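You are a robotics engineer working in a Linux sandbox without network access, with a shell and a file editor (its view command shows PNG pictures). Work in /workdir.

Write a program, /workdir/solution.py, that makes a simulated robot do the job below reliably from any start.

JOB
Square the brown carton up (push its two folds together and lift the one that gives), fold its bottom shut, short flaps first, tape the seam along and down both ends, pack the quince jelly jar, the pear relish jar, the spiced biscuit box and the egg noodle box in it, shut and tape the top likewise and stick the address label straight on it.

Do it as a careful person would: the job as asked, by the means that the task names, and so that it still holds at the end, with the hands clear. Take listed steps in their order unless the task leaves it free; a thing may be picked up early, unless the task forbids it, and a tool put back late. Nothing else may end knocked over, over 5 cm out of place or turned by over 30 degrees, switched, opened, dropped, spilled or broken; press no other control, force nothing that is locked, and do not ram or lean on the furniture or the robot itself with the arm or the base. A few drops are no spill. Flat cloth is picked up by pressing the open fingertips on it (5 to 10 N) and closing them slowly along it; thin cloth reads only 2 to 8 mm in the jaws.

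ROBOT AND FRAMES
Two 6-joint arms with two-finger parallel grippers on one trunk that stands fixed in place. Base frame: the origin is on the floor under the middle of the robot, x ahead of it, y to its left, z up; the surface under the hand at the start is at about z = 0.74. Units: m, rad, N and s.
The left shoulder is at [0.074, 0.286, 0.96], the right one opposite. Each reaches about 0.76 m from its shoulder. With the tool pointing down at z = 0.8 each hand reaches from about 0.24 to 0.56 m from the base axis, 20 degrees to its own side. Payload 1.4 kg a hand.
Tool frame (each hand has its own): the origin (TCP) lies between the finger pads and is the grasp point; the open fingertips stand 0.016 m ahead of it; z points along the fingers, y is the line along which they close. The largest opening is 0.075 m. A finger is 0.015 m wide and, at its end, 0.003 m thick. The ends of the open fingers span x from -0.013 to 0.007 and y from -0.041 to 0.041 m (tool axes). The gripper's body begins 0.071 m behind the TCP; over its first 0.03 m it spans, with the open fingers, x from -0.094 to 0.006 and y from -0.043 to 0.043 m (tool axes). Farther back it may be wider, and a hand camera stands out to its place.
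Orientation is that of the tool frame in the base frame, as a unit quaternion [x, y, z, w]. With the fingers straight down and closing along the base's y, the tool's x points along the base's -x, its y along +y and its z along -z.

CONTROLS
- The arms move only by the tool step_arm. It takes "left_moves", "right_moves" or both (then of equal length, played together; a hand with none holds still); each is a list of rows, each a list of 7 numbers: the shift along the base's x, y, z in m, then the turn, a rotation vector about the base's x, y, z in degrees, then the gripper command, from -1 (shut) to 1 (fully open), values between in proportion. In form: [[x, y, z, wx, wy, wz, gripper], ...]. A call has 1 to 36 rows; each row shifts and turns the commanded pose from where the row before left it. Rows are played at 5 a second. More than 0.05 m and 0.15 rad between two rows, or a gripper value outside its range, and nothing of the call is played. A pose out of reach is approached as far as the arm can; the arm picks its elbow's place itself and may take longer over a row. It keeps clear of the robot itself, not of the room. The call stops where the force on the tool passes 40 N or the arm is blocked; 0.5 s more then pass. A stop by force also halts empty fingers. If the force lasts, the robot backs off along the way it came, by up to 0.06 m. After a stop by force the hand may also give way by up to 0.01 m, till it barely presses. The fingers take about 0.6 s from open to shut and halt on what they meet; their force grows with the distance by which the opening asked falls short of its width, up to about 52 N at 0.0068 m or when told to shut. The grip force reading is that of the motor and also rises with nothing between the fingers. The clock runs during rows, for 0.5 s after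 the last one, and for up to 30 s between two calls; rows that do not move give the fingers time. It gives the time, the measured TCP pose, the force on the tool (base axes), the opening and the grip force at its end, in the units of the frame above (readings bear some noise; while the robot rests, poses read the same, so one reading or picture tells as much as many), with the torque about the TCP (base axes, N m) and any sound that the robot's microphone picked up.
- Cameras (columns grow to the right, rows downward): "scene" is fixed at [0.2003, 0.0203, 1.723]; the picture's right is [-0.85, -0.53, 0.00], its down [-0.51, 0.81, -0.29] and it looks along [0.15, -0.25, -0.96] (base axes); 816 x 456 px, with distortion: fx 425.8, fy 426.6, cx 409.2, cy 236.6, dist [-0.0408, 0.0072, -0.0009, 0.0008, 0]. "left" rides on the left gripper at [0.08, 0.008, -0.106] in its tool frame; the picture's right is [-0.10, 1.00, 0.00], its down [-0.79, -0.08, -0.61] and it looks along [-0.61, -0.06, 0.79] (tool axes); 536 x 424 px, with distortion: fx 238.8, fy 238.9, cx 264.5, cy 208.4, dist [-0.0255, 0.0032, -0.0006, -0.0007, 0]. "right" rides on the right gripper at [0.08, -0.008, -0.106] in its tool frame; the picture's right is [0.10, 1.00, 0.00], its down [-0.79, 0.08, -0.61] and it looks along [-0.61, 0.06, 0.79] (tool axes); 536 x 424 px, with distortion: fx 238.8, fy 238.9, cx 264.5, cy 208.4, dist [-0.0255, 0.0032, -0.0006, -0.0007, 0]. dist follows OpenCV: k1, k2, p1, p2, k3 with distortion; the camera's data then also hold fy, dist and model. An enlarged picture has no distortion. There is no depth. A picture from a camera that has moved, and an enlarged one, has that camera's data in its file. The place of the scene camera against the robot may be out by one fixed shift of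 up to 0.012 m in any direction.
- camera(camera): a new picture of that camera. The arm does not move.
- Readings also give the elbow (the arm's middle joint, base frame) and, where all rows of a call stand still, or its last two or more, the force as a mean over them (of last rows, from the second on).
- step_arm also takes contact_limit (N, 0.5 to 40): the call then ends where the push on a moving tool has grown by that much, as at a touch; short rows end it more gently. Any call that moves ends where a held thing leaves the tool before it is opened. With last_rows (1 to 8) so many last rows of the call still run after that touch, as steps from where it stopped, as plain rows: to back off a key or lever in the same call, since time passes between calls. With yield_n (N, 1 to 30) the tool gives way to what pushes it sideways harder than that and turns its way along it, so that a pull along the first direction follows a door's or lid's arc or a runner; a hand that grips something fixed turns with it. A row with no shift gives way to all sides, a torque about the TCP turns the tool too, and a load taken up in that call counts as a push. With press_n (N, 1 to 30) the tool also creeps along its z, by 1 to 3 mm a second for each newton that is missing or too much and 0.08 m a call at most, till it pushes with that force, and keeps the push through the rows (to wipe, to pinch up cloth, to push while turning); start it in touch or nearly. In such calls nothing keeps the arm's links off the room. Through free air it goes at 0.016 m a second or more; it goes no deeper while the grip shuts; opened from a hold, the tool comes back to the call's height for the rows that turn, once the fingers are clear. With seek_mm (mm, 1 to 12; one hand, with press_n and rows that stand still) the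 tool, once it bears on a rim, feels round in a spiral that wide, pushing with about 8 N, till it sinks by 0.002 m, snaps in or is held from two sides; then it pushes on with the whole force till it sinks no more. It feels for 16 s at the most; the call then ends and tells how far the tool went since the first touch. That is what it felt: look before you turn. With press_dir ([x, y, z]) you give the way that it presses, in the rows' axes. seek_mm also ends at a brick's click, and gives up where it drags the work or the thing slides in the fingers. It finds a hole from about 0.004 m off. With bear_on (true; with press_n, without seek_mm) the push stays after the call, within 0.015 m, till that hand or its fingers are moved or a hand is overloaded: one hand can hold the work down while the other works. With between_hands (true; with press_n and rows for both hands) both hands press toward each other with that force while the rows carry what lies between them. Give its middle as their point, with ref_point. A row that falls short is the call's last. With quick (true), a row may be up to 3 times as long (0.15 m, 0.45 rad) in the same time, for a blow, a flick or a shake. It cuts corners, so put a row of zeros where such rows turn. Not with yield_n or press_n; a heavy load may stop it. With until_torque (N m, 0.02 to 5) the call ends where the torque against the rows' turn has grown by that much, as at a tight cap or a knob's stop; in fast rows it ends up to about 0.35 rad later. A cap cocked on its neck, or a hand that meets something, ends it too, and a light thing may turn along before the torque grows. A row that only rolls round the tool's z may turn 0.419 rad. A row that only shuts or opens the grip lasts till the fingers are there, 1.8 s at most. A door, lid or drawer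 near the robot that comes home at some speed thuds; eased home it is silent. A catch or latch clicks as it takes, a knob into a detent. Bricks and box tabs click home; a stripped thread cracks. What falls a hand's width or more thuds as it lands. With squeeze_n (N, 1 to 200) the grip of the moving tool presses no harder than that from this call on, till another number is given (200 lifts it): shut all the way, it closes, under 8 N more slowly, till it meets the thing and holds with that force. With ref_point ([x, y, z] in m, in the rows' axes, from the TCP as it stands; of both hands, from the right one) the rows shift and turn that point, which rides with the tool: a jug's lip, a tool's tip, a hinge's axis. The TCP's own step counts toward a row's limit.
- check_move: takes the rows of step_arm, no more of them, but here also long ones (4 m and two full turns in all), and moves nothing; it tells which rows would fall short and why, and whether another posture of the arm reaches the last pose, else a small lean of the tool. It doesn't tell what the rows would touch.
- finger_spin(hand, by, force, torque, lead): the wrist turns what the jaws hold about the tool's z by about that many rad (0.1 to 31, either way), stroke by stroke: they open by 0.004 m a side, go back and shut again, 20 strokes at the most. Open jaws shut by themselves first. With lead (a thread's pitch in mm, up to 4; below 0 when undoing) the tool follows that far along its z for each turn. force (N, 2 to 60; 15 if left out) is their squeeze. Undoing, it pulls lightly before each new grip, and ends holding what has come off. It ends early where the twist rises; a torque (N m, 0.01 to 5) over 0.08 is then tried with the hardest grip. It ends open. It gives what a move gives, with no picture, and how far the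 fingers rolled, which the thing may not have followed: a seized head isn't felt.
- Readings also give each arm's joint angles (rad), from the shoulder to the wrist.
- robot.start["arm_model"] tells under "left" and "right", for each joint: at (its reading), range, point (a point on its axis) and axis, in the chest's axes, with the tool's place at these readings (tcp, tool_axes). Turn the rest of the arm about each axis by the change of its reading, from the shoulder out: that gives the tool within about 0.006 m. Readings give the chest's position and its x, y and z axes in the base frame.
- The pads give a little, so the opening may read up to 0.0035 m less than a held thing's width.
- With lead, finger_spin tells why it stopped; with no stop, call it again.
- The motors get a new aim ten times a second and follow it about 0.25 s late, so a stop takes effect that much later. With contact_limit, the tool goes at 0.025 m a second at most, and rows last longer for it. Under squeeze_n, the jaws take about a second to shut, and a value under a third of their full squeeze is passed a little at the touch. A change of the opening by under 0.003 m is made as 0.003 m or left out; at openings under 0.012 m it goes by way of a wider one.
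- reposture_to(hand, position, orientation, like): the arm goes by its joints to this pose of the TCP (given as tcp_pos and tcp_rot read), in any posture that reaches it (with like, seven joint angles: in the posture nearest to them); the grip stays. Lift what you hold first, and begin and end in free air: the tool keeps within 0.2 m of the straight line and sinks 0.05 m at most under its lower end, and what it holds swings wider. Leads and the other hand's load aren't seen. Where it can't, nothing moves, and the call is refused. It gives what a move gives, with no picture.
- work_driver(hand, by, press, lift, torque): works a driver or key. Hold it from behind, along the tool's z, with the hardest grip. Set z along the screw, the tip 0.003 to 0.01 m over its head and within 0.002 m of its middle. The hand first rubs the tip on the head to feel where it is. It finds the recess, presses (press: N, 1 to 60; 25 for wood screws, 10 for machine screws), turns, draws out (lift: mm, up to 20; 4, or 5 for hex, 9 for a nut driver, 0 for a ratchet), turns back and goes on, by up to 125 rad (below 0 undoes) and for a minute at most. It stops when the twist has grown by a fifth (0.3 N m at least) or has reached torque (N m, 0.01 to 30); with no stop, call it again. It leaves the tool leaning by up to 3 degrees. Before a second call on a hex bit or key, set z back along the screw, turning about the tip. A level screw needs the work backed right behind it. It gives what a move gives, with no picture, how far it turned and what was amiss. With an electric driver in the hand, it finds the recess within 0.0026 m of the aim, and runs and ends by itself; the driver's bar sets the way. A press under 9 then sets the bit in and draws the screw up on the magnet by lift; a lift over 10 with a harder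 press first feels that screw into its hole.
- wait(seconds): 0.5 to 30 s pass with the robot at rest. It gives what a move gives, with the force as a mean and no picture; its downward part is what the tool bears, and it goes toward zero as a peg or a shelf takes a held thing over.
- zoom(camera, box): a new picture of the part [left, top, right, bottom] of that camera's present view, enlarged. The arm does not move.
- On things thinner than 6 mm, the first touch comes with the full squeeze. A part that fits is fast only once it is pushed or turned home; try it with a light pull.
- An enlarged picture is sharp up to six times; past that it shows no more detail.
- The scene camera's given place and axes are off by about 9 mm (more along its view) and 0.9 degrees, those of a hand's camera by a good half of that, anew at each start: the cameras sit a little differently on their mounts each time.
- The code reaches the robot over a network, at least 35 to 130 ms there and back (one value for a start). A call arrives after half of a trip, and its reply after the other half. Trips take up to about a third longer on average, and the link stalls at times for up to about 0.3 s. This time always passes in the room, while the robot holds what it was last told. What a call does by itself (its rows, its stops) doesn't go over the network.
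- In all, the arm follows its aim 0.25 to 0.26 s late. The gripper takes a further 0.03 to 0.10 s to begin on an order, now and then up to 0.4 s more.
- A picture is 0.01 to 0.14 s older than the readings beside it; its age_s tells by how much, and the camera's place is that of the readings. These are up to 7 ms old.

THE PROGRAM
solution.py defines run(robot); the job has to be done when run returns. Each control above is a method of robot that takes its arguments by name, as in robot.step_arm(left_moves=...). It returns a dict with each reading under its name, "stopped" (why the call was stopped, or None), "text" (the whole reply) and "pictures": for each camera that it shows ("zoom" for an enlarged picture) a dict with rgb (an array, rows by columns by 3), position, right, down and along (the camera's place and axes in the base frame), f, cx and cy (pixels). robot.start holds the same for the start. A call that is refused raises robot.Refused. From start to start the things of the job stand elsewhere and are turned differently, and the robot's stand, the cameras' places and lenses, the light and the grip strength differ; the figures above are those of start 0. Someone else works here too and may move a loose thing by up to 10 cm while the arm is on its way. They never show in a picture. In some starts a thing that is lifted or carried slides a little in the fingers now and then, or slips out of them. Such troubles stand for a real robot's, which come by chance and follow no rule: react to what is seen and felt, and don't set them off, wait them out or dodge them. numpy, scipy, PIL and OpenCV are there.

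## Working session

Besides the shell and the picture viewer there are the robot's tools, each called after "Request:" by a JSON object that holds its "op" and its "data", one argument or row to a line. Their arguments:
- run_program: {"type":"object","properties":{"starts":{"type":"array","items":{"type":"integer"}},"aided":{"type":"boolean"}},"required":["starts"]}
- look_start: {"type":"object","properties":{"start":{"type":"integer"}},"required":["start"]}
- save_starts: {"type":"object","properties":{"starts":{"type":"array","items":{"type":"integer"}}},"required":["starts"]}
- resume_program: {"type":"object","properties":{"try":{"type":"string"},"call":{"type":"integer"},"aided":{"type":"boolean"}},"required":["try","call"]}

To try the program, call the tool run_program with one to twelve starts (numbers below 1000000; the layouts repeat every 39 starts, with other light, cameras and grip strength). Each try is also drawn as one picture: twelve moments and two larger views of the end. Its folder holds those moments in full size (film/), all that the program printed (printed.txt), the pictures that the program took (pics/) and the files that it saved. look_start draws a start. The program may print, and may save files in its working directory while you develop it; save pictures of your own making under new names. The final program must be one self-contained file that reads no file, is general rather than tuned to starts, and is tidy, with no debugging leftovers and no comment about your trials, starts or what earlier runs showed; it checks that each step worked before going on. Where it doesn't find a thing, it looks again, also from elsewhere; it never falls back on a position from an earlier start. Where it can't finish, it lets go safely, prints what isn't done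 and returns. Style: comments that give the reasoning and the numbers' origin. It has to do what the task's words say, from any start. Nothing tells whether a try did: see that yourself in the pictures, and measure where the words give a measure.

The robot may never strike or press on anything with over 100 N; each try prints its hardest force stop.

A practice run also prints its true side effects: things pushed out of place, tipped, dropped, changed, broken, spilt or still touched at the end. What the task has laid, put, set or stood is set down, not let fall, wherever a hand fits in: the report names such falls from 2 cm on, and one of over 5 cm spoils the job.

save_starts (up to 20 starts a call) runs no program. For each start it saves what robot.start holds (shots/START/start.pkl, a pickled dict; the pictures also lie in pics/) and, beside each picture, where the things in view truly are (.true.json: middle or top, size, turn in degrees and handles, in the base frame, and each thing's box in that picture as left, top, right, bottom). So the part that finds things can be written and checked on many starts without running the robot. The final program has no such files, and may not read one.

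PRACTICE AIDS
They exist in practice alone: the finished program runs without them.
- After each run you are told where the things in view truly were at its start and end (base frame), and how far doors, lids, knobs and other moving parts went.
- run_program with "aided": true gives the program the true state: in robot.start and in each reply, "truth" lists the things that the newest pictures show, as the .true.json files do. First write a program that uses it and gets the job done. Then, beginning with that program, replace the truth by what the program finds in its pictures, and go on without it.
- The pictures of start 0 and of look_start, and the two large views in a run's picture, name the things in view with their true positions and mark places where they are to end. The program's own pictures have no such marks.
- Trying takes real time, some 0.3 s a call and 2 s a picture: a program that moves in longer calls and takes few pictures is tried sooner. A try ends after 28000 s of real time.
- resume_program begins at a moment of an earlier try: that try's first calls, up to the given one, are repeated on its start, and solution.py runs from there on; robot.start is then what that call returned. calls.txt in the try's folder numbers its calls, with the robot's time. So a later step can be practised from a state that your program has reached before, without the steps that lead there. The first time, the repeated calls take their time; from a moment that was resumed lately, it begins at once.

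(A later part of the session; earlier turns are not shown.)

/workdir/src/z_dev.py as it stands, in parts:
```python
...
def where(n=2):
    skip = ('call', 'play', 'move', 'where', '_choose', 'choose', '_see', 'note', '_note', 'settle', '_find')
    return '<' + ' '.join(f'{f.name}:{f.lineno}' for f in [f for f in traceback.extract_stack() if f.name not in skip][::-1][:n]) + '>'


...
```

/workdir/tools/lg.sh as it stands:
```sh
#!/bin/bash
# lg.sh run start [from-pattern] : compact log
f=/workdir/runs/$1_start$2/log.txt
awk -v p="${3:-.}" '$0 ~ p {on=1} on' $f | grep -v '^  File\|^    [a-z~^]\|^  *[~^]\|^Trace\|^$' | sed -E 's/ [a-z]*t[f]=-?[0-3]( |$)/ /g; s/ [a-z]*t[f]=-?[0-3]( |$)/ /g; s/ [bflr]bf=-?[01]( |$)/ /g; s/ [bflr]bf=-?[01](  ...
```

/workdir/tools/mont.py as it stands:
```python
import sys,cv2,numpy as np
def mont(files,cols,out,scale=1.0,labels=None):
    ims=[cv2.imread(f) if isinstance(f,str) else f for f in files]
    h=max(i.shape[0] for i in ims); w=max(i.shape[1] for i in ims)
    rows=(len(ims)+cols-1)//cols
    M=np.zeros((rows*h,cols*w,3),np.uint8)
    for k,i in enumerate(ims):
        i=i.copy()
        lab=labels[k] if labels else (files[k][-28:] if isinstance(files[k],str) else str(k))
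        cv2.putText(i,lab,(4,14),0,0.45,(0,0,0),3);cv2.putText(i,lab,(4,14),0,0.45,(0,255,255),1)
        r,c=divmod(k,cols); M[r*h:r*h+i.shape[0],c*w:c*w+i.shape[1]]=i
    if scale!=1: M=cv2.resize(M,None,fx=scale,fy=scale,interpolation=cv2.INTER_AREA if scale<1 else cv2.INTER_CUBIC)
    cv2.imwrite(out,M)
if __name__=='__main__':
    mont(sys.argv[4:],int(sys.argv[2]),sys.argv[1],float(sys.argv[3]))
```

Request:
{"op": "run_program", "data": {
  "starts": [0,16,31],
  "aided": true
}}

```text
start 0: the program ran to its end; ended at 586 s after 360 calls; force stops 0; side effects: parcel back bottom is still touched; parcel front bottom is still touched; picture: runs/045_start0/film.png
truly, at the start (base frame, m): brown carton middle [0.398, -0.234, 0.742], turned -84.0 degrees; quince jelly jar middle [0.303, 0.07, 0.782], turned -88.0 degrees; brown carton inside top [0.354, -0.238, 0.811], turned -84.0 degrees; pear relish jar middle [0.306, -0.026, 0.782], turned -88.0 degrees; spiced biscuit box middle [0.388, 0.077, 0.776], turned -88.0 degrees; egg noodle box middle [0.391, -0.033, 0.781], turned -88.0 degrees; address label middle [0.509, 0.029, 0.823], turned -88.0 degrees; brown carton left bottom flap middle [0.315, -0.215, 0.748], turned to 0.0 degrees (shut 90.0, open 0.0); brown carton front bottom flap middle [0.314, -0.243, 0.742], turned to 0.0 degrees (shut 90.0, open 0.0); brown carton left wall middle [0.395, -0.206, 0.748], turned to 2.0 degrees (shut 90.0, open 0.0); parts board middle [0.434, 0.026, 0.744], turned -88.0 degrees; brown carton back bottom flap middle [0.328, -0.377, 0.75], turned to 0.0 degrees (shut 90.0, open 0.0); brown carton back wall middle [0.413, -0.368, 0.75], turned to 178.0 degrees (shut 90.0, open 0.0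); brown carton left top flap middle [0.476, -0.198, 0.748], turned to 0.0 degrees (shut 90.0, open 0.0); brown carton front top flap middle [0.483, -0.225, 0.742], turned to 0.0 degrees (shut 90.0, open 0.0); label feeder middle [0.535, 0.029, 0.785], turned -88.0 degrees
truly, at the end (base frame, m): brown carton middle [0.476, -0.186, 0.859], turned 147.0 degrees; quince jelly jar middle [0.303, 0.071, 0.782], turned -88.0 degrees; brown carton inside top [0.438, -0.244, 0.904], turned 147.0 degrees; pear relish jar middle [0.306, -0.025, 0.782], turned -88.0 degrees; spiced biscuit box middle [0.388, 0.078, 0.776], turned -88.0 degrees; egg noodle box middle [0.391, -0.032, 0.781], turned -88.0 degrees; address label middle [0.509, 0.03, 0.823], turned -88.0 degrees; brown carton right bottom flap middle [0.39, -0.209, 0.906], turned to 89.8 degrees (shut 90.0, open 0.0); brown carton back bottom flap middle [0.424, -0.276, 0.91], turned to 90.1 degrees (shut 90.0, open 0.0); brown carton front bottom flap middle [0.457, -0.214, 0.91], turned to 90.2 degrees (shut 90.0, open 0.0); brown carton right wall middle [0.36, -0.192, 0.859], turned to 92.6 degrees (shut 90.0, open 0.0); brown carton left bottom flap middle [0.492, -0.281, 0.906], turned to 89.8 degrees (shut 90.0, open 0.0); brown carton back wall middle [0.405, -0.305, 0.859], turned to 87.4 degrees (shut 90.0, open 0.0); brown carton left wall middle [0.522, -0.299, 0.859], turned to 92.6 degrees (shut 90.0, open 0.0); brown carton front top flap middle [0.476, -0.186, 0.774], turned to 0.4 degrees (shut 90.0, open 0.0); brown carton right top flap middle [0.36, -0.192, 0.778], turned to -0.0 degrees (shut 90.0, open 0.0)
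truly, parts that move: brown carton left bottom flap turns from 90 (shut) to 0 (open) degrees: 0 at the start, 0 to 90 on the way, 89.8 at the end; brown carton front bottom flap turns from 90 (shut) to 0 (open) degrees: 0 at the start, 0 to 90.4 on the way, 90.2 at the end; brown carton left wall turns from 90 (shut) to 0 (open) degrees: 2 at the start, 2 to 135 on the way, 92.6 at the end; brown carton back bottom flap turns from 90 (shut) to 0 (open) degrees: 0 at the start, -3.8 to 90.2 on the way, 90.1 at the end; brown carton back wall turns from 90 (shut) to 0 (open) degrees: 178 at the start, 45 to 178 on the way, 87.4 at the end; brown carton left top flap turns from 90 (shut) to 0 (open) degrees: 0 at the start, 0 to 0.1 on the way, 0.1 at the end; brown carton front top flap turns from 90 (shut) to 0 (open) degrees: 0 at the start, -1.4 to 1.8 on the way, 0.4 at the end; brown carton back top flap turns from 90 (shut) to 0 (open) degrees: 0 at the start, -0.8 to 2.5 on the way, 0.1 at the end
FAILED in spin Trouble('the carton is not to be seen') call 359 t=585

start 16: the program ran to its end; ended at 589 s after 365 calls; force stops 0; side effects: parcel back bottom is still touched; parcel front bottom is still touched; picture: runs/045_start16/film.png
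truly, at the start (base frame, m): brown carton middle [0.532, -0.255, 0.742], turned -81.0 degrees; quince jelly jar middle [0.396, 0.017, 0.782], turned -90.0 degrees; brown carton inside top [0.488, -0.262, 0.811], turned -81.0 degrees; pear relish jar middle [0.396, -0.079, 0.782], turned -90.0 degrees; spiced biscuit box middle [0.481, 0.021, 0.776], turned -90.0 degrees; egg noodle box middle [0.481, -0.089, 0.781], turned -90.0 degrees; address label middle [0.601, -0.031, 0.823], turned -90.0 degrees; brown carton left bottom flap middle [0.448, -0.24, 0.748], turned to 0.0 degrees (shut 90.0, open 0.0); brown carton front bottom flap middle [0.448, -0.268, 0.742], turned to 0.0 degrees (shut 90.0, open 0.0); brown carton back bottom flap middle [0.468, -0.401, 0.75], turned to 0.0 degrees (shut 90.0, open 0.0); brown carton left wall middle [0.528, -0.228, 0.748], turned to 2.0 degrees (shut 90.0, open 0.0); brown carton back wall middle [0.552, -0.389, 0.75], turned to 178.0 degrees (shut 90.0, open 0.0); brown carton left top flap middle [0.608, -0.216, 0.748], turned to 0.0 degrees (shut 90.0, open 0.0); brown carton front top flap middle [0.616, -0.242, 0.742], turned to 0.0 degrees (shut 90.0, open 0.0); brown carton back top flap middle [0.636, -0.376, 0.75], turned to 0.0 degrees (shut 90.0, open 0.0); parts board middle [0.526, -0.031, 0.744], turned -90.0 degrees
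truly, at the end (base frame, m): brown carton middle [0.363, -0.27, 0.859], turned -108.0 degrees; quince jelly jar middle [0.396, 0.019, 0.782], turned -90.0 degrees; brown carton inside top [0.428, -0.292, 0.904], turned -108.0 degrees; pear relish jar middle [0.396, -0.077, 0.782], turned -90.0 degrees; spiced biscuit box middle [0.481, 0.023, 0.776], turned -90.0 degrees; egg noodle box middle [0.481, -0.087, 0.781], turned -90.0 degrees; address label middle [0.601, -0.029, 0.823], turned -90.0 degrees; brown carton front bottom flap middle [0.385, -0.278, 0.934], turned to 44.0 degrees (shut 90.0, open 0.0); brown carton back bottom flap middle [0.473, -0.307, 0.936], turned to 39.9 degrees (shut 90.0, open 0.0); brown carton left wall middle [0.459, -0.2, 0.859], turned to 90.0 degrees (shut 90.0, open 0.0); brown carton left bottom flap middle [0.448, -0.233, 0.908], turned to 85.8 degrees (shut 90.0, open 0.0); brown carton right bottom flap middle [0.409, -0.351, 0.908], turned to 86.1 degrees (shut 90.0, open 0.0); brown carton back wall middle [0.494, -0.314, 0.859], turned to 90.0 degrees (shut 90.0, open 0.0); brown carton left top flap middle [0.459, -0.199, 0.778], turned to -1.0 degrees (shut 90.0, open 0.0); brown carton right wall middle [0.398, -0.384, 0.859], turned to 90.0 degrees (shut 90.0, open 0.0); brown carton back top flap middle [0.494, -0.314, 0.774], turned to 0.3 degrees (shut 90.0, open 0.0)
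truly, parts that move: brown carton left bottom flap turns from 90 (shut) to 0 (open) degrees: 0 at the start, 0 to 90.7 on the way, 85.8 at the end; brown carton front bottom flap turns from 90 (shut) to 0 (open) degrees: 0 at the start, -2.7 to 90.3 on the way, 44 at the end; brown carton back bottom flap turns from 90 (shut) to 0 (open) degrees: 0 at the start, -4.2 to 82.9 on the way, 39.9 at the end; brown carton left wall turns from 90 (shut) to 0 (open) degrees: 2 at the start, 2 to 135 on the way, 90 at the end; brown carton back wall turns from 90 (shut) to 0 (open) degrees: 178 at the start, 45 to 178 on the way, 90 at the end; brown carton left top flap turns from 90 (shut) to 0 (open) degrees: 0 at the start, -1.1 to 0.6 on the way, -1 at the end; brown carton front top flap turns from 90 (shut) to 0 (open) degrees: 0 at the start, -1 to 2.9 on the way, 1.2 at the end; brown carton back top flap turns from 90 (shut) to 0 (open) degrees: 0 at the start, 0 to 2 on the way, 0.3 at the end
FAILED in spin Trouble('the carton is not to be seen') call 364 t=588

start 31: the program ran to its end; ended at 268 s after 160 calls; force stops 0; side effects: parcel right bottom is still touched; picture: runs/045_start31/film.png
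truly, at the start (base frame, m): brown carton middle [0.457, -0.05, 0.742], turned -122.0 degrees; quince jelly jar middle [0.36, 0.264, 0.782], turned -96.0 degrees; brown carton inside top [0.419, -0.026, 0.811], turned -122.0 degrees; pear relish jar middle [0.35, 0.169, 0.782], turned -96.0 degrees; spiced biscuit box middle [0.445, 0.259, 0.776], turned -96.0 degrees; egg noodle box middle [0.434, 0.15, 0.781], turned -96.0 degrees; address label middle [0.559, 0.196, 0.823], turned -96.0 degrees; brown carton back bottom flap middle [0.313, -0.119, 0.75], turned to 0.0 degrees (shut 90.0, open 0.0); brown carton front bottom flap middle [0.385, -0.005, 0.742], turned to 0.0 degrees (shut 90.0, open 0.0); brown carton left bottom flap middle [0.403, 0.016, 0.748], turned to 0.0 degrees (shut 90.0, open 0.0); parts board middle [0.485, 0.203, 0.744], turned -96.0 degrees; brown carton back wall middle [0.385, -0.164, 0.75], turned to 178.0 degrees (shut 90.0, open 0.0); brown carton left wall middle [0.471, -0.027, 0.748], turned to 2.0 degrees (shut 90.0, open 0.0); label feeder middle [0.585, 0.193, 0.785], turned -96.0 degrees; brown carton back top flap middle [0.457, -0.21, 0.75], turned to 0.0 degrees (shut 90.0, open 0.0); brown carton front top flap middle [0.529, -0.096, 0.742], turned to 0.0 degrees (shut 90.0, open 0.0)
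truly, at the end (base frame, m): brown carton middle [0.347, -0.109, 0.859], turned -93.0 degrees; quince jelly jar middle [0.36, 0.265, 0.782], turned -96.0 degrees; brown carton inside top [0.416, -0.113, 0.904], turned -93.0 degrees; spiced biscuit box middle [0.445, 0.261, 0.776], turned -96.0 degrees; address label middle [0.56, 0.197, 0.823], turned -96.0 degrees; brown carton front bottom flap middle [0.348, -0.109, 0.944], turned to 1.1 degrees (shut 90.0, open 0.0); brown carton right bottom flap middle [0.411, -0.209, 0.94], turned to -0.4 degrees (shut 90.0, open 0.0); brown carton right wall middle [0.411, -0.208, 0.859], turned to 90.9 degrees (shut 90.0, open 0.0); brown carton left bottom flap middle [0.422, -0.015, 0.94], turned to 0.0 degrees (shut 90.0, open 0.0); brown carton back bottom flap middle [0.485, -0.114, 0.944], turned to 1.1 degrees (shut 90.0, open 0.0); brown carton left wall middle [0.422, -0.015, 0.859], turned to 90.9 degrees (shut 90.0, open 0.0); brown carton back wall middle [0.486, -0.114, 0.859], turned to 89.1 degrees (shut 90.0, open 0.0); brown carton right top flap middle [0.411, -0.209, 0.778], turned to -0.0 degrees (shut 90.0, open 0.0); brown carton front top flap middle [0.347, -0.109, 0.774], turned to -0.1 degrees (shut 90.0, open 0.0); brown carton left top flap middle [0.422, -0.015, 0.778], turned to 0.1 degrees (shut 90.0, open 0.0); brown carton back top flap middle [0.485, -0.114, 0.774], turned to 1.4 degrees (shut 90.0, open 0.0)
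truly, parts that move: brown carton back bottom flap turns from 90 (shut) to 0 (open) degrees: 0 at the start, -0.7 to 10.9 on the way, 1.1 at the end; brown carton front bottom flap turns from 90 (shut) to 0 (open) degrees: 0 at the start, -1.4 to 1.2 on the way, 1.1 at the end; brown carton left bottom flap turns from 90 (shut) to 0 (open) degrees: 0 at the start, 0 to 0 on the way, 0 at the end; brown carton back wall turns from 90 (shut) to 0 (open) degrees: 178 at the start, 45 to 178 on the way, 89.1 at the end; brown carton left wall turns from 90 (shut) to 0 (open) degrees: 2 at the start, 2 to 135 on the way, 90.9 at the end; brown carton back top flap turns from 90 (shut) to 0 (open) degrees: 0 at the start, 0 to 1.4 on the way, 1.4 at the end; brown carton front top flap turns from 90 (shut) to 0 (open) degrees: 0 at the start, -0.3 to 1.5 on the way, -0.1 at the end; brown carton left top flap turns from 90 (shut) to 0 (open) degrees: 0 at the start, 0 to 0.1 on the way, 0.1 at the end
FAILED in square Trouble('the carton is not to be seen') call 159 t=267
```

```bash
cd /workdir; W=190 tools/lg.sh 045 0 "ck longs" | sed 's/ l: F=[^r]*r: / r: /'; echo; W=190 tools/lg.sh 045 31 "ck stand" | tail -12
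```

```text
[224 380s] == ck longs
[227 380s] FIND the tape gun q=0.56 [0.422 -0.587 -3.592] moved [-2. 6. -5.] <take_gun:1903>
[227 380s] choose r 1.40 #26/324 az=0 tilt=0 x=[-1. 0.1 0. ] 0.1s <shift_gun:1892>
[231 384s] FIND the tape gun q=0.52 [0.423 -0.591 1.483] moved [0. -4. 5.] <pick_up:1836>
[242 396s] NOTE grip l: F=[-0.8 1.2 -7.3] err=[4. -3. 3.] w=0.0240 r: F=[0.5 0.2 0.8] err=[-4. 3. -2.] w=0.0218 C=[0.36, -0.22, 0.859] yaw=-85 tilt=90 bbf=89 fbf=90 lbf=90 lw=93 rbf=90
[250 407s] NOTE down l: F=[-0.8 1.1 -7.4] err=[4. -3. 3.] w=0.0240 r: F=[-0.2 -0.1 -1.4] err=[2. -2. 3.] w=0.0218 C=[0.36, -0.22, 0.859] yaw=-85 tilt=90 bbf=89 fbf=90 lbf=90 lw=93 rbf=90
[256 419s] FIND the tape gun q=0.60 [0.319 -0.615 30.336] moved [2. 2. 0.] <pick_up:1836>
[264 428s] NOTE grip l: F=[-0.7 1.1 -7.4] err=[4. -3. 3.] w=0.0240 r: F=[0.1 -0.1 -0.3] err=[1. 0. 0.] w=0.0218 C=[0.36, -0.22, 0.859] yaw=-85 tilt=90 bbf=89 fbf=90 lbf=90 lw=93 rbf=90
[266 430s] == ck gun
[271 439s] HELD q=0.53 n=3 slid=[-1.3 0.2 0.9] +-[1. 0.9 0.7] w=0.0218 F=[1.9 -0.3 -1.3] <_held:2266>
[273 439s] SEE q=0.72 n=2 d=[0. 1.] p=[0.42 -0.212 0.91 ] yaw=-85.0 skew=-2.9 folds=[84, 95, 87, 92] | C=[0.36, -0.22, 0.859] yaw=-85 tilt=90 bbf=89 fbf=90 lbf=90 lw=93 rbf=90 <bring_gun:194
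[278 448s] SOUND rip, rip <roll:1939 tape_seam:1964>
[278 448s] ROLL [0.04 0.012 60. 0. -8. ] [0.048 -0.005 0.008] [0.1 1.2 -9.5]
[282 460s] SOUND rip, rip, rip <roll:1939 tape_seam:1969>
[282 460s] ROLL [-0.089 0.012 45. 0. -7. ] [-0.089 -0.003 0.009] [0.7 1. -7.1]
[283 462s] ROLL [-0.089 0.032 45. 0. 0. ] [-0.091 -0. 0.038] [0.6 1. -0.9]
[284 464s] SOUND snap <cut:1956 tape_seam:1970>
[285 464s] SEE q=0.72 n=1 d=[0. -1.] p=[0.421 -0.213 0.91 ] yaw=-85.6 skew=-2.9 folds=[84, 95, 77, 91] | C=[0.361, -0.22, 0.859] yaw=-85 tilt=90 bbf=90 fbf=90 lbf=90 lw=93 rbf=90 <tape_seam:
[286 464s] NOTE seam l: F=[0.1 -0.1 0.4] err=[-2. 0. -0.] w=0.0240 r: F=[-2.3 -0.3 -1.4] err=[1. -2. 10.] w=0.0218 C=[0.361, -0.22, 0.859] yaw=-85 tilt=90 bbf=90 fbf=90 lbf=90 lw=93 rbf=90
[286 464s] == ck seam
[287 470s] choose l 1.09 #21/24 az=-86 tilt=62 x=[-1. -0.1 0. ] 0.0s <brace:1985>
[290 475s] SEE q=0.59 n=2 d=[0. -0.] p=[0.421 -0.213 0.91 ] yaw=-85.3 skew=-2.9 folds=[84, 95, 77, 91] | C=[0.361, -0.22, 0.859] yaw=-85 tilt=90 bbf=90 fbf=90 lbf=90 lw=93 rbf=90 <carton_mov
[299 483s] HELD q=0.42 n=3 slid=[-0.3 -0.6 -0.5] +-[0.9 0.6 0.4] w=0.0218 F=[-1.5 0. -0.6] <_held:2266>
[301 483s] SEE q=0.53 n=2 d=[2. -4.] p=[0.423 -0.217 0.91 ] yaw=-85.8 skew=-2.6 folds=[84, 95, 78, 91] | C=[0.363, -0.223, 0.859] yaw=-85 tilt=90 bbf=90 fbf=90 lbf=90 lw=93 rbf=90 <bring_gun
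[304 487s] ROLL [0.108 -0.048 125. -2. 0. ] [0.107 0.001 -0.047] [-1.6 -0.6 0.3]
[306 489s] SOUND rip <roll:1939 tape_end:2004>
[306 489s] ROLL [0.108 -0.048 125. -5.5 0. ] [0.109 0.001 -0.047] [-5. -0.9 0.8]
[307 490s] SOUND rip <roll:1939 tape_end:2006>
[307 490s] ROLL [0.108 -0.038 125. -5.5 0. ] [0.108 0. -0.04 ] [-5. -0.9 0.7]
[308 491s] ROLL [0.108 -0.028 125. -5.5 0. ] [0.108 0. -0.029] [-4.9 -0.9 0.9]
[309 492s] SOUND rip <roll:1939 tape_end:2006>
[309 492s] ROLL [0.108 -0.018 125. -5.5 0. ] [0.108 0. -0.019] [-5.2 -0.8 0.5]
[310 494s] ROLL [0.108 -0.008 125. -5.5 0. ] [0.107 0. -0.008] [-5.1 -0.8 0.6]
[311 494s] NOTE wall l: F=[-0.2 -3. -7.2] err=[3. -1. 1.] w=0.0394 r: F=[-2.6 6.3 -2. ] err=[0. 2. 1.] w=0.0218 C=[0.363, -0.223, 0.859] yaw=-85 tilt=90 bbf=90 fbf=90 lbf=90 lw=93 rbf=90
[312 495s] ROLL [0.108 -0.008 125. -2. 0. ] [0.106 0.001 -0.005] [-1.4 -0.9 0.5]
[314 500s] ROLL [0.089 0.026 60. 0. 0. ] [0.087 0.005 0.034] [0.6 0.8 -1.4]
[316 500s] SEE q=0.54 n=2 d=[0. 0.] p=[0.423 -0.217 0.91 ] yaw=-86.2 skew=-2.6 folds=[84, 95, 78, 91] | C=[0.363, -0.223, 0.859] yaw=-85 tilt=90 bbf=90 fbf=90 lbf=90 lw=93 <tape_end:2012>
[317 503s] SOUND rip, rip <roll:1939 tape_end:2013>
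[317 503s] ROLL [0.05 0.012 60. 0. -7. ] [0.054 -0.003 0.008] [0.2 0.8 -7.7]
[318 505s] ROLL [0.05 0.032 60. 0. 0. ] [0.048 0.007 0.041] [0.9 1.5 -2.8]
[319 507s] SOUND snap <cut:1956 tape_end:2015>
[322 510s] NOTE end l: F=[-0.7 1.1 -0.5] err=[0. -0. -2.] w=0.0390 r: F=[-1.7 0.1 -1.3] err=[0. -0. 10.] w=0.0218 C=[0.363, -0.223, 0.859] yaw=-85 tilt=90 bbf=90 fbf=90 lbf=90 lw=93
[322 510s] == ck end1
[330 524s] NOTE down l: F=[-0.6 0.6 -0.6] err=[0. 1. -4.] w=0.0390 r: F=[0.2 0.2 -1. ] err=[-0. -3. 2.] w=0.0218 C=[0.363, -0.223, 0.859] yaw=-85 tilt=90 bbf=90 fbf=90 lbf=90 lw=93
[332 529s] == ck down1
[332 529s] choose r 1.40 #6/9 az=13 tilt=20 x=[-0.7 0.7 -0.2] 0.0s <pin_top:2028>
[336 536s] SEE q=0.53 n=3 d=[-0. -0.] p=[0.423 -0.217 0.91 ] yaw=-85.6 skew=-2.6 folds=[84, 95, 78, 91] | C=[0.363, -0.223, 0.859] yaw=-85 tilt=90 bbf=90 fbf=90 lbf=90 lw=93 rbf=90 <carton_m
[341 542s] choose l 1.08 #151/315 az=-72 tilt=45 x=[1. 0.3 -0. ] 0.3s <quarter_turn:2053>
[352 567s] SEE q=0.42 n=3 d=[24. -5.] p=[0.444 -0.241 0.91 ] yaw=-170.4 skew=-2.6 folds=[84, 95, 78, 91] | C=[0.439, -0.17, 0.859] yaw=-170 tilt=90 bbf=90 fbf=90 lbf=90 lw=93 rbf=90 <quarter
[352 567s] choose l 1.03 #151/315 az=-72 tilt=45 x=[1. 0.3 -0. ] 0.4s <quarter_turn:2053>
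[359 585s] SEE q=0.25 n=3 d=[-24. -18.] p=[0.42 -0.236 0.91 ] yaw=90.0 skew=-2.6 folds=[84, 95, 78, 91] | C=[0.476, -0.186, 0.859] yaw=147 tilt=90 bbf=90 fbf=90 lbf=90 lw=93 rbf=90 <quarter_
[359 585s] Traceback (most recent call last):
sol.Trouble: the carton is not to be seen
[360 585s] NOTE failed l: F=[-0.5 0.3 0.8] err=[-1. 2. -5.] w=0.0000 r: F=[-1.6 -0.1 -3.2] err=[8. -1. 0.] w=0.0000 C=[0.476, -0.186, 0.859] yaw=147 tilt=90 bbf=90 fbf=90 lbf=90 lw=93 rbf=90

[120 211s] choose r -0.34 #27/30 az=-38 tilt=30 x=[-0.7 0.5 -0.5] 0.0s s8:touch9 -0.004, s8:touch8 0.013, s6:touch9 0.015 <take_flap:1612>
[123 218s] SEE q=0.52 n=2 d=[-2. -2.] p=[0.424 -0.109 0.91 ] yaw=-89.7 skew=39.0 folds=[0, 1, 0, 4] | C=[0.374, -0.076, 0.859] yaw=-90 tilt=90 lw=49 <carton_moved:1420>
[130 226s] NOTE pinch l: F=[0.2 -0.2 -0.3] err=[-1. 1. 1.] w=0.0000 r: F=[-0.4 0.4 0.9] err=[1. -2. -1.] w=0.0029 C=[0.371, -0.081, 0.859] yaw=-91 tilt=90 lw=50
[133 227s] SEE q=0.56 n=2 d=[-0. -3.] p=[0.42 -0.113 0.91 ] yaw=-89.6 skew=40.8 folds=[0, 1, 0, 4] | C=[0.369, -0.081, 0.859] yaw=-92 tilt=90 lw=51 <square_up:1687>
[133 227s] choose l 1.18 #41/42 az=-90 tilt=40 x=[-0. 0.8 -0.6] 0.0s <take_flap:1612>
[137 235s] SEE q=0.58 n=3 d=[-3. 5.] p=[0.417 -0.107 0.91 ] yaw=-90.7 skew=40.8 folds=[0, 1, 2, 4] | C=[0.368, -0.081, 0.859] yaw=-92 tilt=90 lw=51 <carton_moved:1420>
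[144 243s] NOTE pinch l: F=[0.1 -0.1 -0.2] err=[-1. -0. 2.] w=0.0027 r: F=[0.1 0.3 0.4] err=[-1. -2. -1.] w=0.0029 C=[0.368, -0.081, 0.859] yaw=-92 tilt=90 lw=51
[150 251s] NOTE over l: F=[0.3 -0.7 -0.3] err=[-1. -1. 2.] w=0.0036 r: F=[0.7 0.4 -2.5] err=[3. -5. -1.] w=0.0036 C=[0.365, -0.174, 0.861] yaw=-91 tilt=91 lw=135
[159 267s] SEE q=0.33 n=3 d=[-3. 1.] p=[0.417 -0.107 0.91 ] yaw=-90.7 skew=0.0 folds=[0, 1, 2, 4] | C=[0.347, -0.109, 0.859] yaw=-93 tilt=90 lw=91 <square_up:1707>
[159 267s] Traceback (most recent call last):
sol.Trouble: the carton is not to be seen
[160 267s] NOTE failed l: F=[0. -0.3 -0.6] err=[1. 0. 2.] w=0.0500 r: F=[0.5 -1.5 0.1] err=[-2. 7. -0.] w=0.0029 C=[0.347, -0.109, 0.859] yaw=-93 tilt=90 lw=91
```

```bash
cd /workdir && W=190 tools/lg.sh 045 16 "ck shorts" | grep -v 'choose\|FIND\|NOTE grip\|NOTE down' | head -34
```

```text
[187 337s] == ck shorts
[191 341s] SEE q=0.57 n=3 d=[4. -1.] p=[0.422 -0.268 0.91 ] yaw=-85.6 skew=0.4 folds=[90, 93, -2, 5] | C=[0.353, -0.283, 0.859] yaw=-87 tilt=90 lbf=89 lw=92 rbf=92 <carton_moved:1420>
[195 347s] NOTE pinch l: F=[-0.4 1.7 0.4] err=[-0. -2. -1.] w=0.0029 r: F=[-0. -0. -4.1] err=[0. 0. -1.] w=0.0745 C=[0.353, -0.283, 0.859] yaw=-87 tilt=90 fbf=-3 lbf=89 lw=92 rbf=92
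[197 353s] NOTE folded l: F=[-0.2 0.6 -3.3] err=[-2. 0. 2.] w=0.0029 r: F=[-0.1 -0.7 -4. ] err=[1. 3. -0.] w=0.0749 C=[0.352, -0.279, 0.859] yaw=-88 tilt=90 fbf=72 lbf=88 lw=92 rbf=92
[206 360s] SEE q=0.49 n=3 d=[-1. 10.] p=[0.421 -0.258 0.91 ] yaw=-86.1 skew=0.4 folds=[90, 93, 93, 5] | C=[0.353, -0.273, 0.859] yaw=-88 tilt=90 fbf=90 lbf=90 lw=92 rbf=90 <press_longs:1806>
[210 367s] SEE q=0.58 n=3 d=[0. 1.] p=[0.421 -0.258 0.91 ] yaw=-86.3 skew=0.4 folds=[90, 93, 93, 3] | C=[0.353, -0.273, 0.859] yaw=-88 tilt=90 fbf=90 lbf=90 lw=92 rbf=90 <carton_moved:1420>
[217 378s] NOTE pinch l: F=[0.2 -1.1 -0.2] err=[3. 1. 2.] w=0.0029 r: F=[0.4 -0.9 -8.1] err=[-3. 4. -3.] w=0.0000 C=[0.354, -0.273, 0.859] yaw=-88 tilt=90 bbf=4 fbf=90 lbf=90 lw=92 rbf=90
[219 383s] NOTE folded l: F=[0.9 -0.4 -2.9] err=[-2. -1. -0.] w=0.0029 r: F=[0.4 -1. -8.1] err=[-2. 5. -3.] w=0.0000 C=[0.354, -0.273, 0.859] yaw=-88 tilt=90 bbf=75 fbf=90 lbf=90 lw=92 rbf=9
[225 388s] SEE q=0.52 n=3 d=[-1. -2.] p=[0.42 -0.26 0.91] yaw=-86.5 skew=0.4 folds=[90, 93, 93, 40] | C=[0.355, -0.273, 0.859] yaw=-88 tilt=90 bbf=37 fbf=90 lbf=90 lw=92 rbf=90 <press_longs:
[229 398s] NOTE held l: F=[0.3 0.4 -7.4] err=[-5. -1. -0.] w=0.0241 r: F=[-0.1 -1. -7.3] err=[-1. 5. -4.] w=0.0000 C=[0.357, -0.271, 0.859] yaw=-89 tilt=90 bbf=37 fbf=90 lbf=90 lw=92 rbf=90
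[233 399s] SEE q=0.47 n=3 d=[0. 2.] p=[0.42 -0.258 0.91 ] yaw=-87.8 skew=0.4 folds=[90, 93, 87, 92] | C=[0.355, -0.271, 0.859] yaw=-89 tilt=90 bbf=37 fbf=90 lbf=90 lw=92 rbf=90 <press_longs:
[233 399s] == ck longs
[273 447s] == ck gun
[277 455s] HELD q=0.35 n=3 slid=[-5.5 -1.9 -4.8] +-[1.6 1.8 1.7] w=0.0218 F=[-0.5 -0.1 -1.9] <_held:2266>
[279 455s] SEE q=0.60 n=2 d=[0. -3.] p=[0.42 -0.261 0.91 ] yaw=-87.4 skew=-4.2 folds=[90, 93, 87, 92] | C=[0.355, -0.271, 0.859] yaw=-89 tilt=90 bbf=38 fbf=90 lbf=90 lw=92 rbf=90 <bring_gun:
[284 464s] ROLL [0.04 0.012 60. 0. -8. ] [0.047 -0.007 0.003] [-0.3 -0.1 -7.3]
[288 477s] ROLL [-0.089 0.012 45. 0. -7. ] [-0.084 -0.005 0.007] [-0.2 0.5 -5.6]
[289 479s] ROLL [-0.089 0.032 45. 0. 0. ] [-0.084 -0.001 0.039] [0.6 0.9 -2.5]
[291 481s] SEE q=0.46 n=1 d=[2. 5.] p=[0.423 -0.256 0.91 ] yaw=-90.1 skew=-4.2 folds=[90, 93, 80, 93] | C=[0.363, -0.271, 0.859] yaw=-87 tilt=90 bbf=46 fbf=51 lbf=86 lw=90 rbf=87 <tape_seam:
[292 481s] NOTE seam l: F=[-0.3 -0.2 1.1] err=[1. -0. -1.] w=0.0241 r: F=[-5.4 0.3 -1. ] err=[2. -5. 13.] w=0.0218 C=[0.363, -0.271, 0.859] yaw=-87 tilt=90 bbf=46 fbf=51 lbf=86 lw=90 rbf=87
[292 481s] == ck seam
[296 492s] SEE q=0.42 n=2 d=[6. 0.] p=[0.429 -0.256 0.91 ] yaw=-86.4 skew=-4.2 folds=[90, 93, 80, 93] | C=[0.363, -0.271, 0.859] yaw=-87 tilt=90 bbf=46 fbf=51 lbf=86 lw=90 rbf=87 <carton_mov
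[306 501s] HELD q=0.34 n=3 slid=[-0.6 2.9 2.7] +-[1.2 0.8 0.6] w=0.0218 F=[-0.1 0.2 -2. ] <_held:2266>
[308 501s] SEE q=0.49 n=2 d=[0. -4.] p=[0.429 -0.26 0.91 ] yaw=-86.6 skew=-0.6 folds=[90, 93, 80, 93] | C=[0.364, -0.272, 0.859] yaw=-87 tilt=90 bbf=46 fbf=50 lbf=86 lw=90 rbf=87 <bring_gun:
[313 508s] ROLL [0.108 -0.048 125. -2. 0. ] [0.108 -0.001 -0.046] [-2.2 0.7 -0.6]
[315 509s] SOUND rip <roll:1939 tape_end:2004>
[315 509s] ROLL [0.108 -0.048 125. -5.5 0. ] [0.109 0.001 -0.045] [-5.4 0.1 -0.3]
[316 511s] ROLL [0.108 -0.038 125. -5.5 0. ] [0.109 0.001 -0.038] [-5.4 -0.5 -0.1]
[317 512s] SOUND rip <roll:1939 tape_end:2006>
[317 512s] ROLL [0.108 -0.028 125. -5.5 0. ] [0.108 0.001 -0.028] [-5.2 -0.8 0. ]
[318 513s] ROLL [0.108 -0.018 125. -5.5 0. ] [0.107 0.001 -0.019] [-5.1 -0.9 0.1]
[319 514s] ROLL [0.108 -0.008 125. -5.5 0. ] [0.07 -0.015 0.005] [-2. -0.3 -1. ]
[320 514s] NOTE wall l: F=[0.1 -1.5 -5.3] err=[-3. -3. -4.] w=0.0398 r: F=[-1.5 1.6 -1.5] err=[-1. 24. -4.] w=0.0218 C=[0.358, -0.273, 0.859] yaw=-89 tilt=90 bbf=46 fbf=46 lbf=86 lw=90 rbf=8
[321 516s] ROLL [0.108 -0.008 125. -2. 0. ] [0.085 -0.006 -0.001] [1.7 -2.1 1. ]
```

```bash
cd /workdir && ls runs/045_start16/k02[2-3]* runs/045_start31/k015* runs/045_start0/k03* runs/045_start0/k02[7-9]* | tr '\n' ' '; python3 - <<'E'
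import cv2,numpy as np
fs=['runs/045_start16/k0225_fit.jpg','runs/045_start16/k0233_fit.jpg','runs/045_start31/k0159_fit.jpg']
im=[cv2.imread(f) for f in fs]; w=max(i.shape[1] for i in im)
im=[np.pad(i,((0,0),(0,w-i.shape[1]),(0,0))) for i in im]
cv2.imwrite('view/m.png',np.vstack(im))
E
```

```text
runs/045_start0/k0271_held.jpg runs/045_start0/k0273_fit.jpg runs/045_start0/k0285_fit.jpg runs/045_start0/k0286_seam.jpg runs/045_start0/k0290_fit.jpg runs/045_start0/k0299_held.jpg runs/045_start0/k0301_fit.jpg runs/045_start0/k0311_wall.jpg runs/045_start0/k0316_fit.jpg runs/045_start0/k0322_end.jpg runs/045_start0/k0330_down.jpg runs/045_start0/k0336_fit.jpg runs/045_start0/k0352_fit.jpg runs/045_start0/k0359_fit.jpg runs/045_start0/k0360_failed.jpg runs/045_start16/k0225_fit.jpg runs/045_start16/k0229_held.jpg runs/045_start16/k0233_fit.jpg runs/045_start31/k0150_over.jpg runs/045_start31/k0159_fit.jpg 
```

View /workdir/view/m.png

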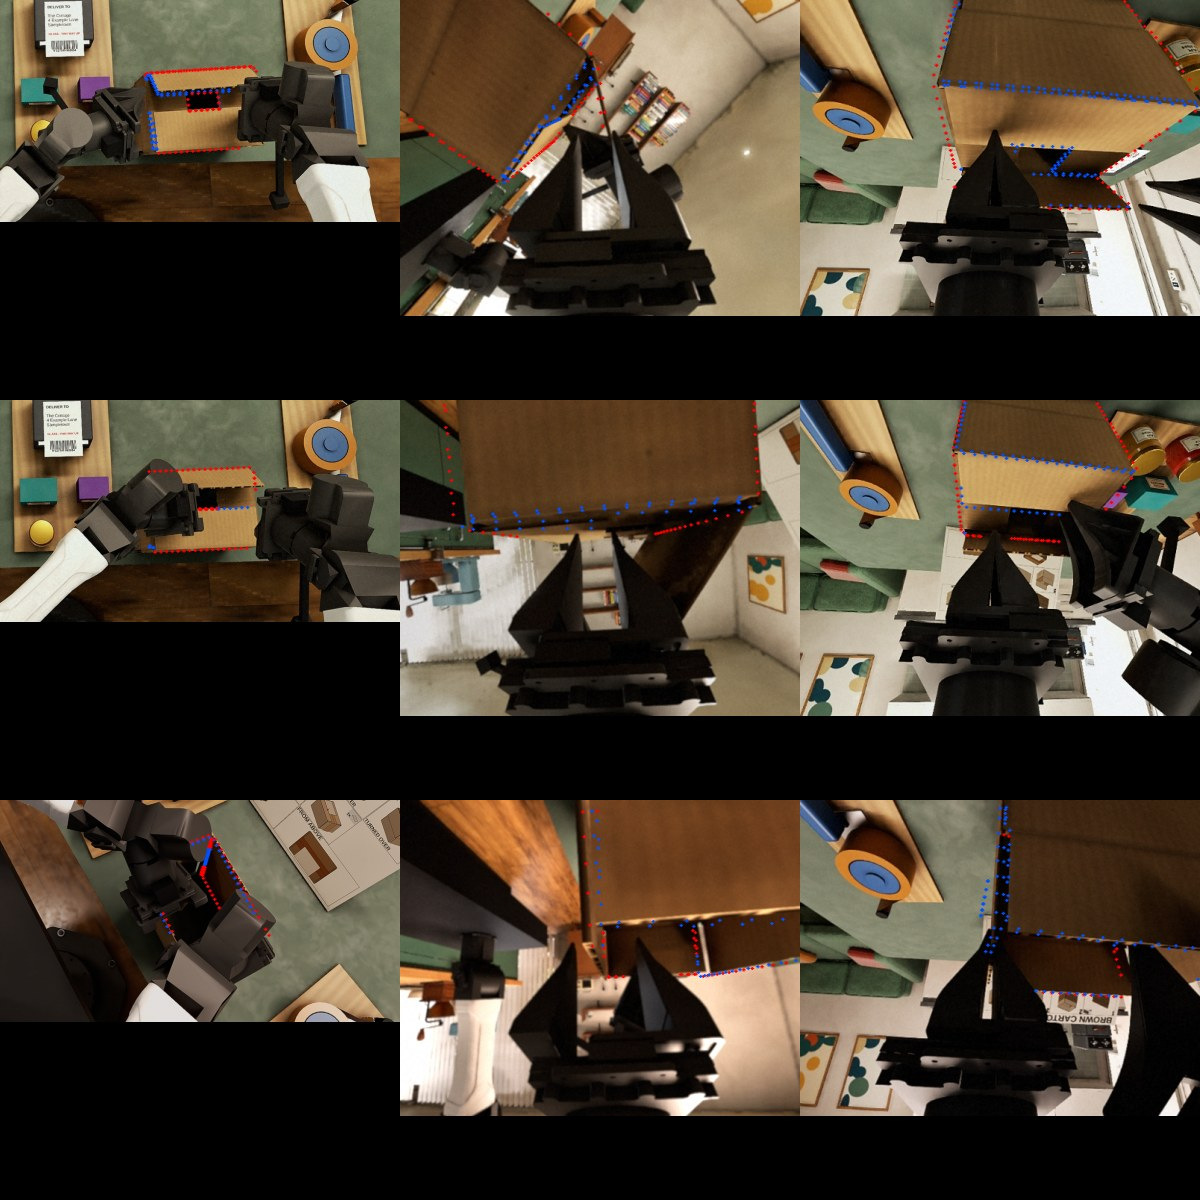

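```bash
cd /workdir && cat > tools/vs.py <<'E'
import cv2,numpy as np,sys
im=[cv2.imread(f) for f in sys.argv[1:]]
def crop(i):
    r=np.where(i.max((1,2))>12)[0]; return i[:r.max()+1]
im=[crop(i) for i in im]; w=max(i.shape[1] for i in im)
cv2.imwrite('/workdir/view/m.png',np.vstack([np.pad(i,((0,2),(0,w-i.shape[1]),(0,0))) for i in im]))
E
python3 tools/mont.py view/a.png 3 0.49 runs/045_start0/k0286_seam.jpg runs/045_start0/k0311_wall.jpg runs/045_start0/k0330_down.jpg; python3 tools/vs.py runs/045_start0/k0271_held.jpg runs/045_start16/k0277_held.jpg runs/045_start0/k0352_fit.jpg view/a.png
```

```text
(no output)
```

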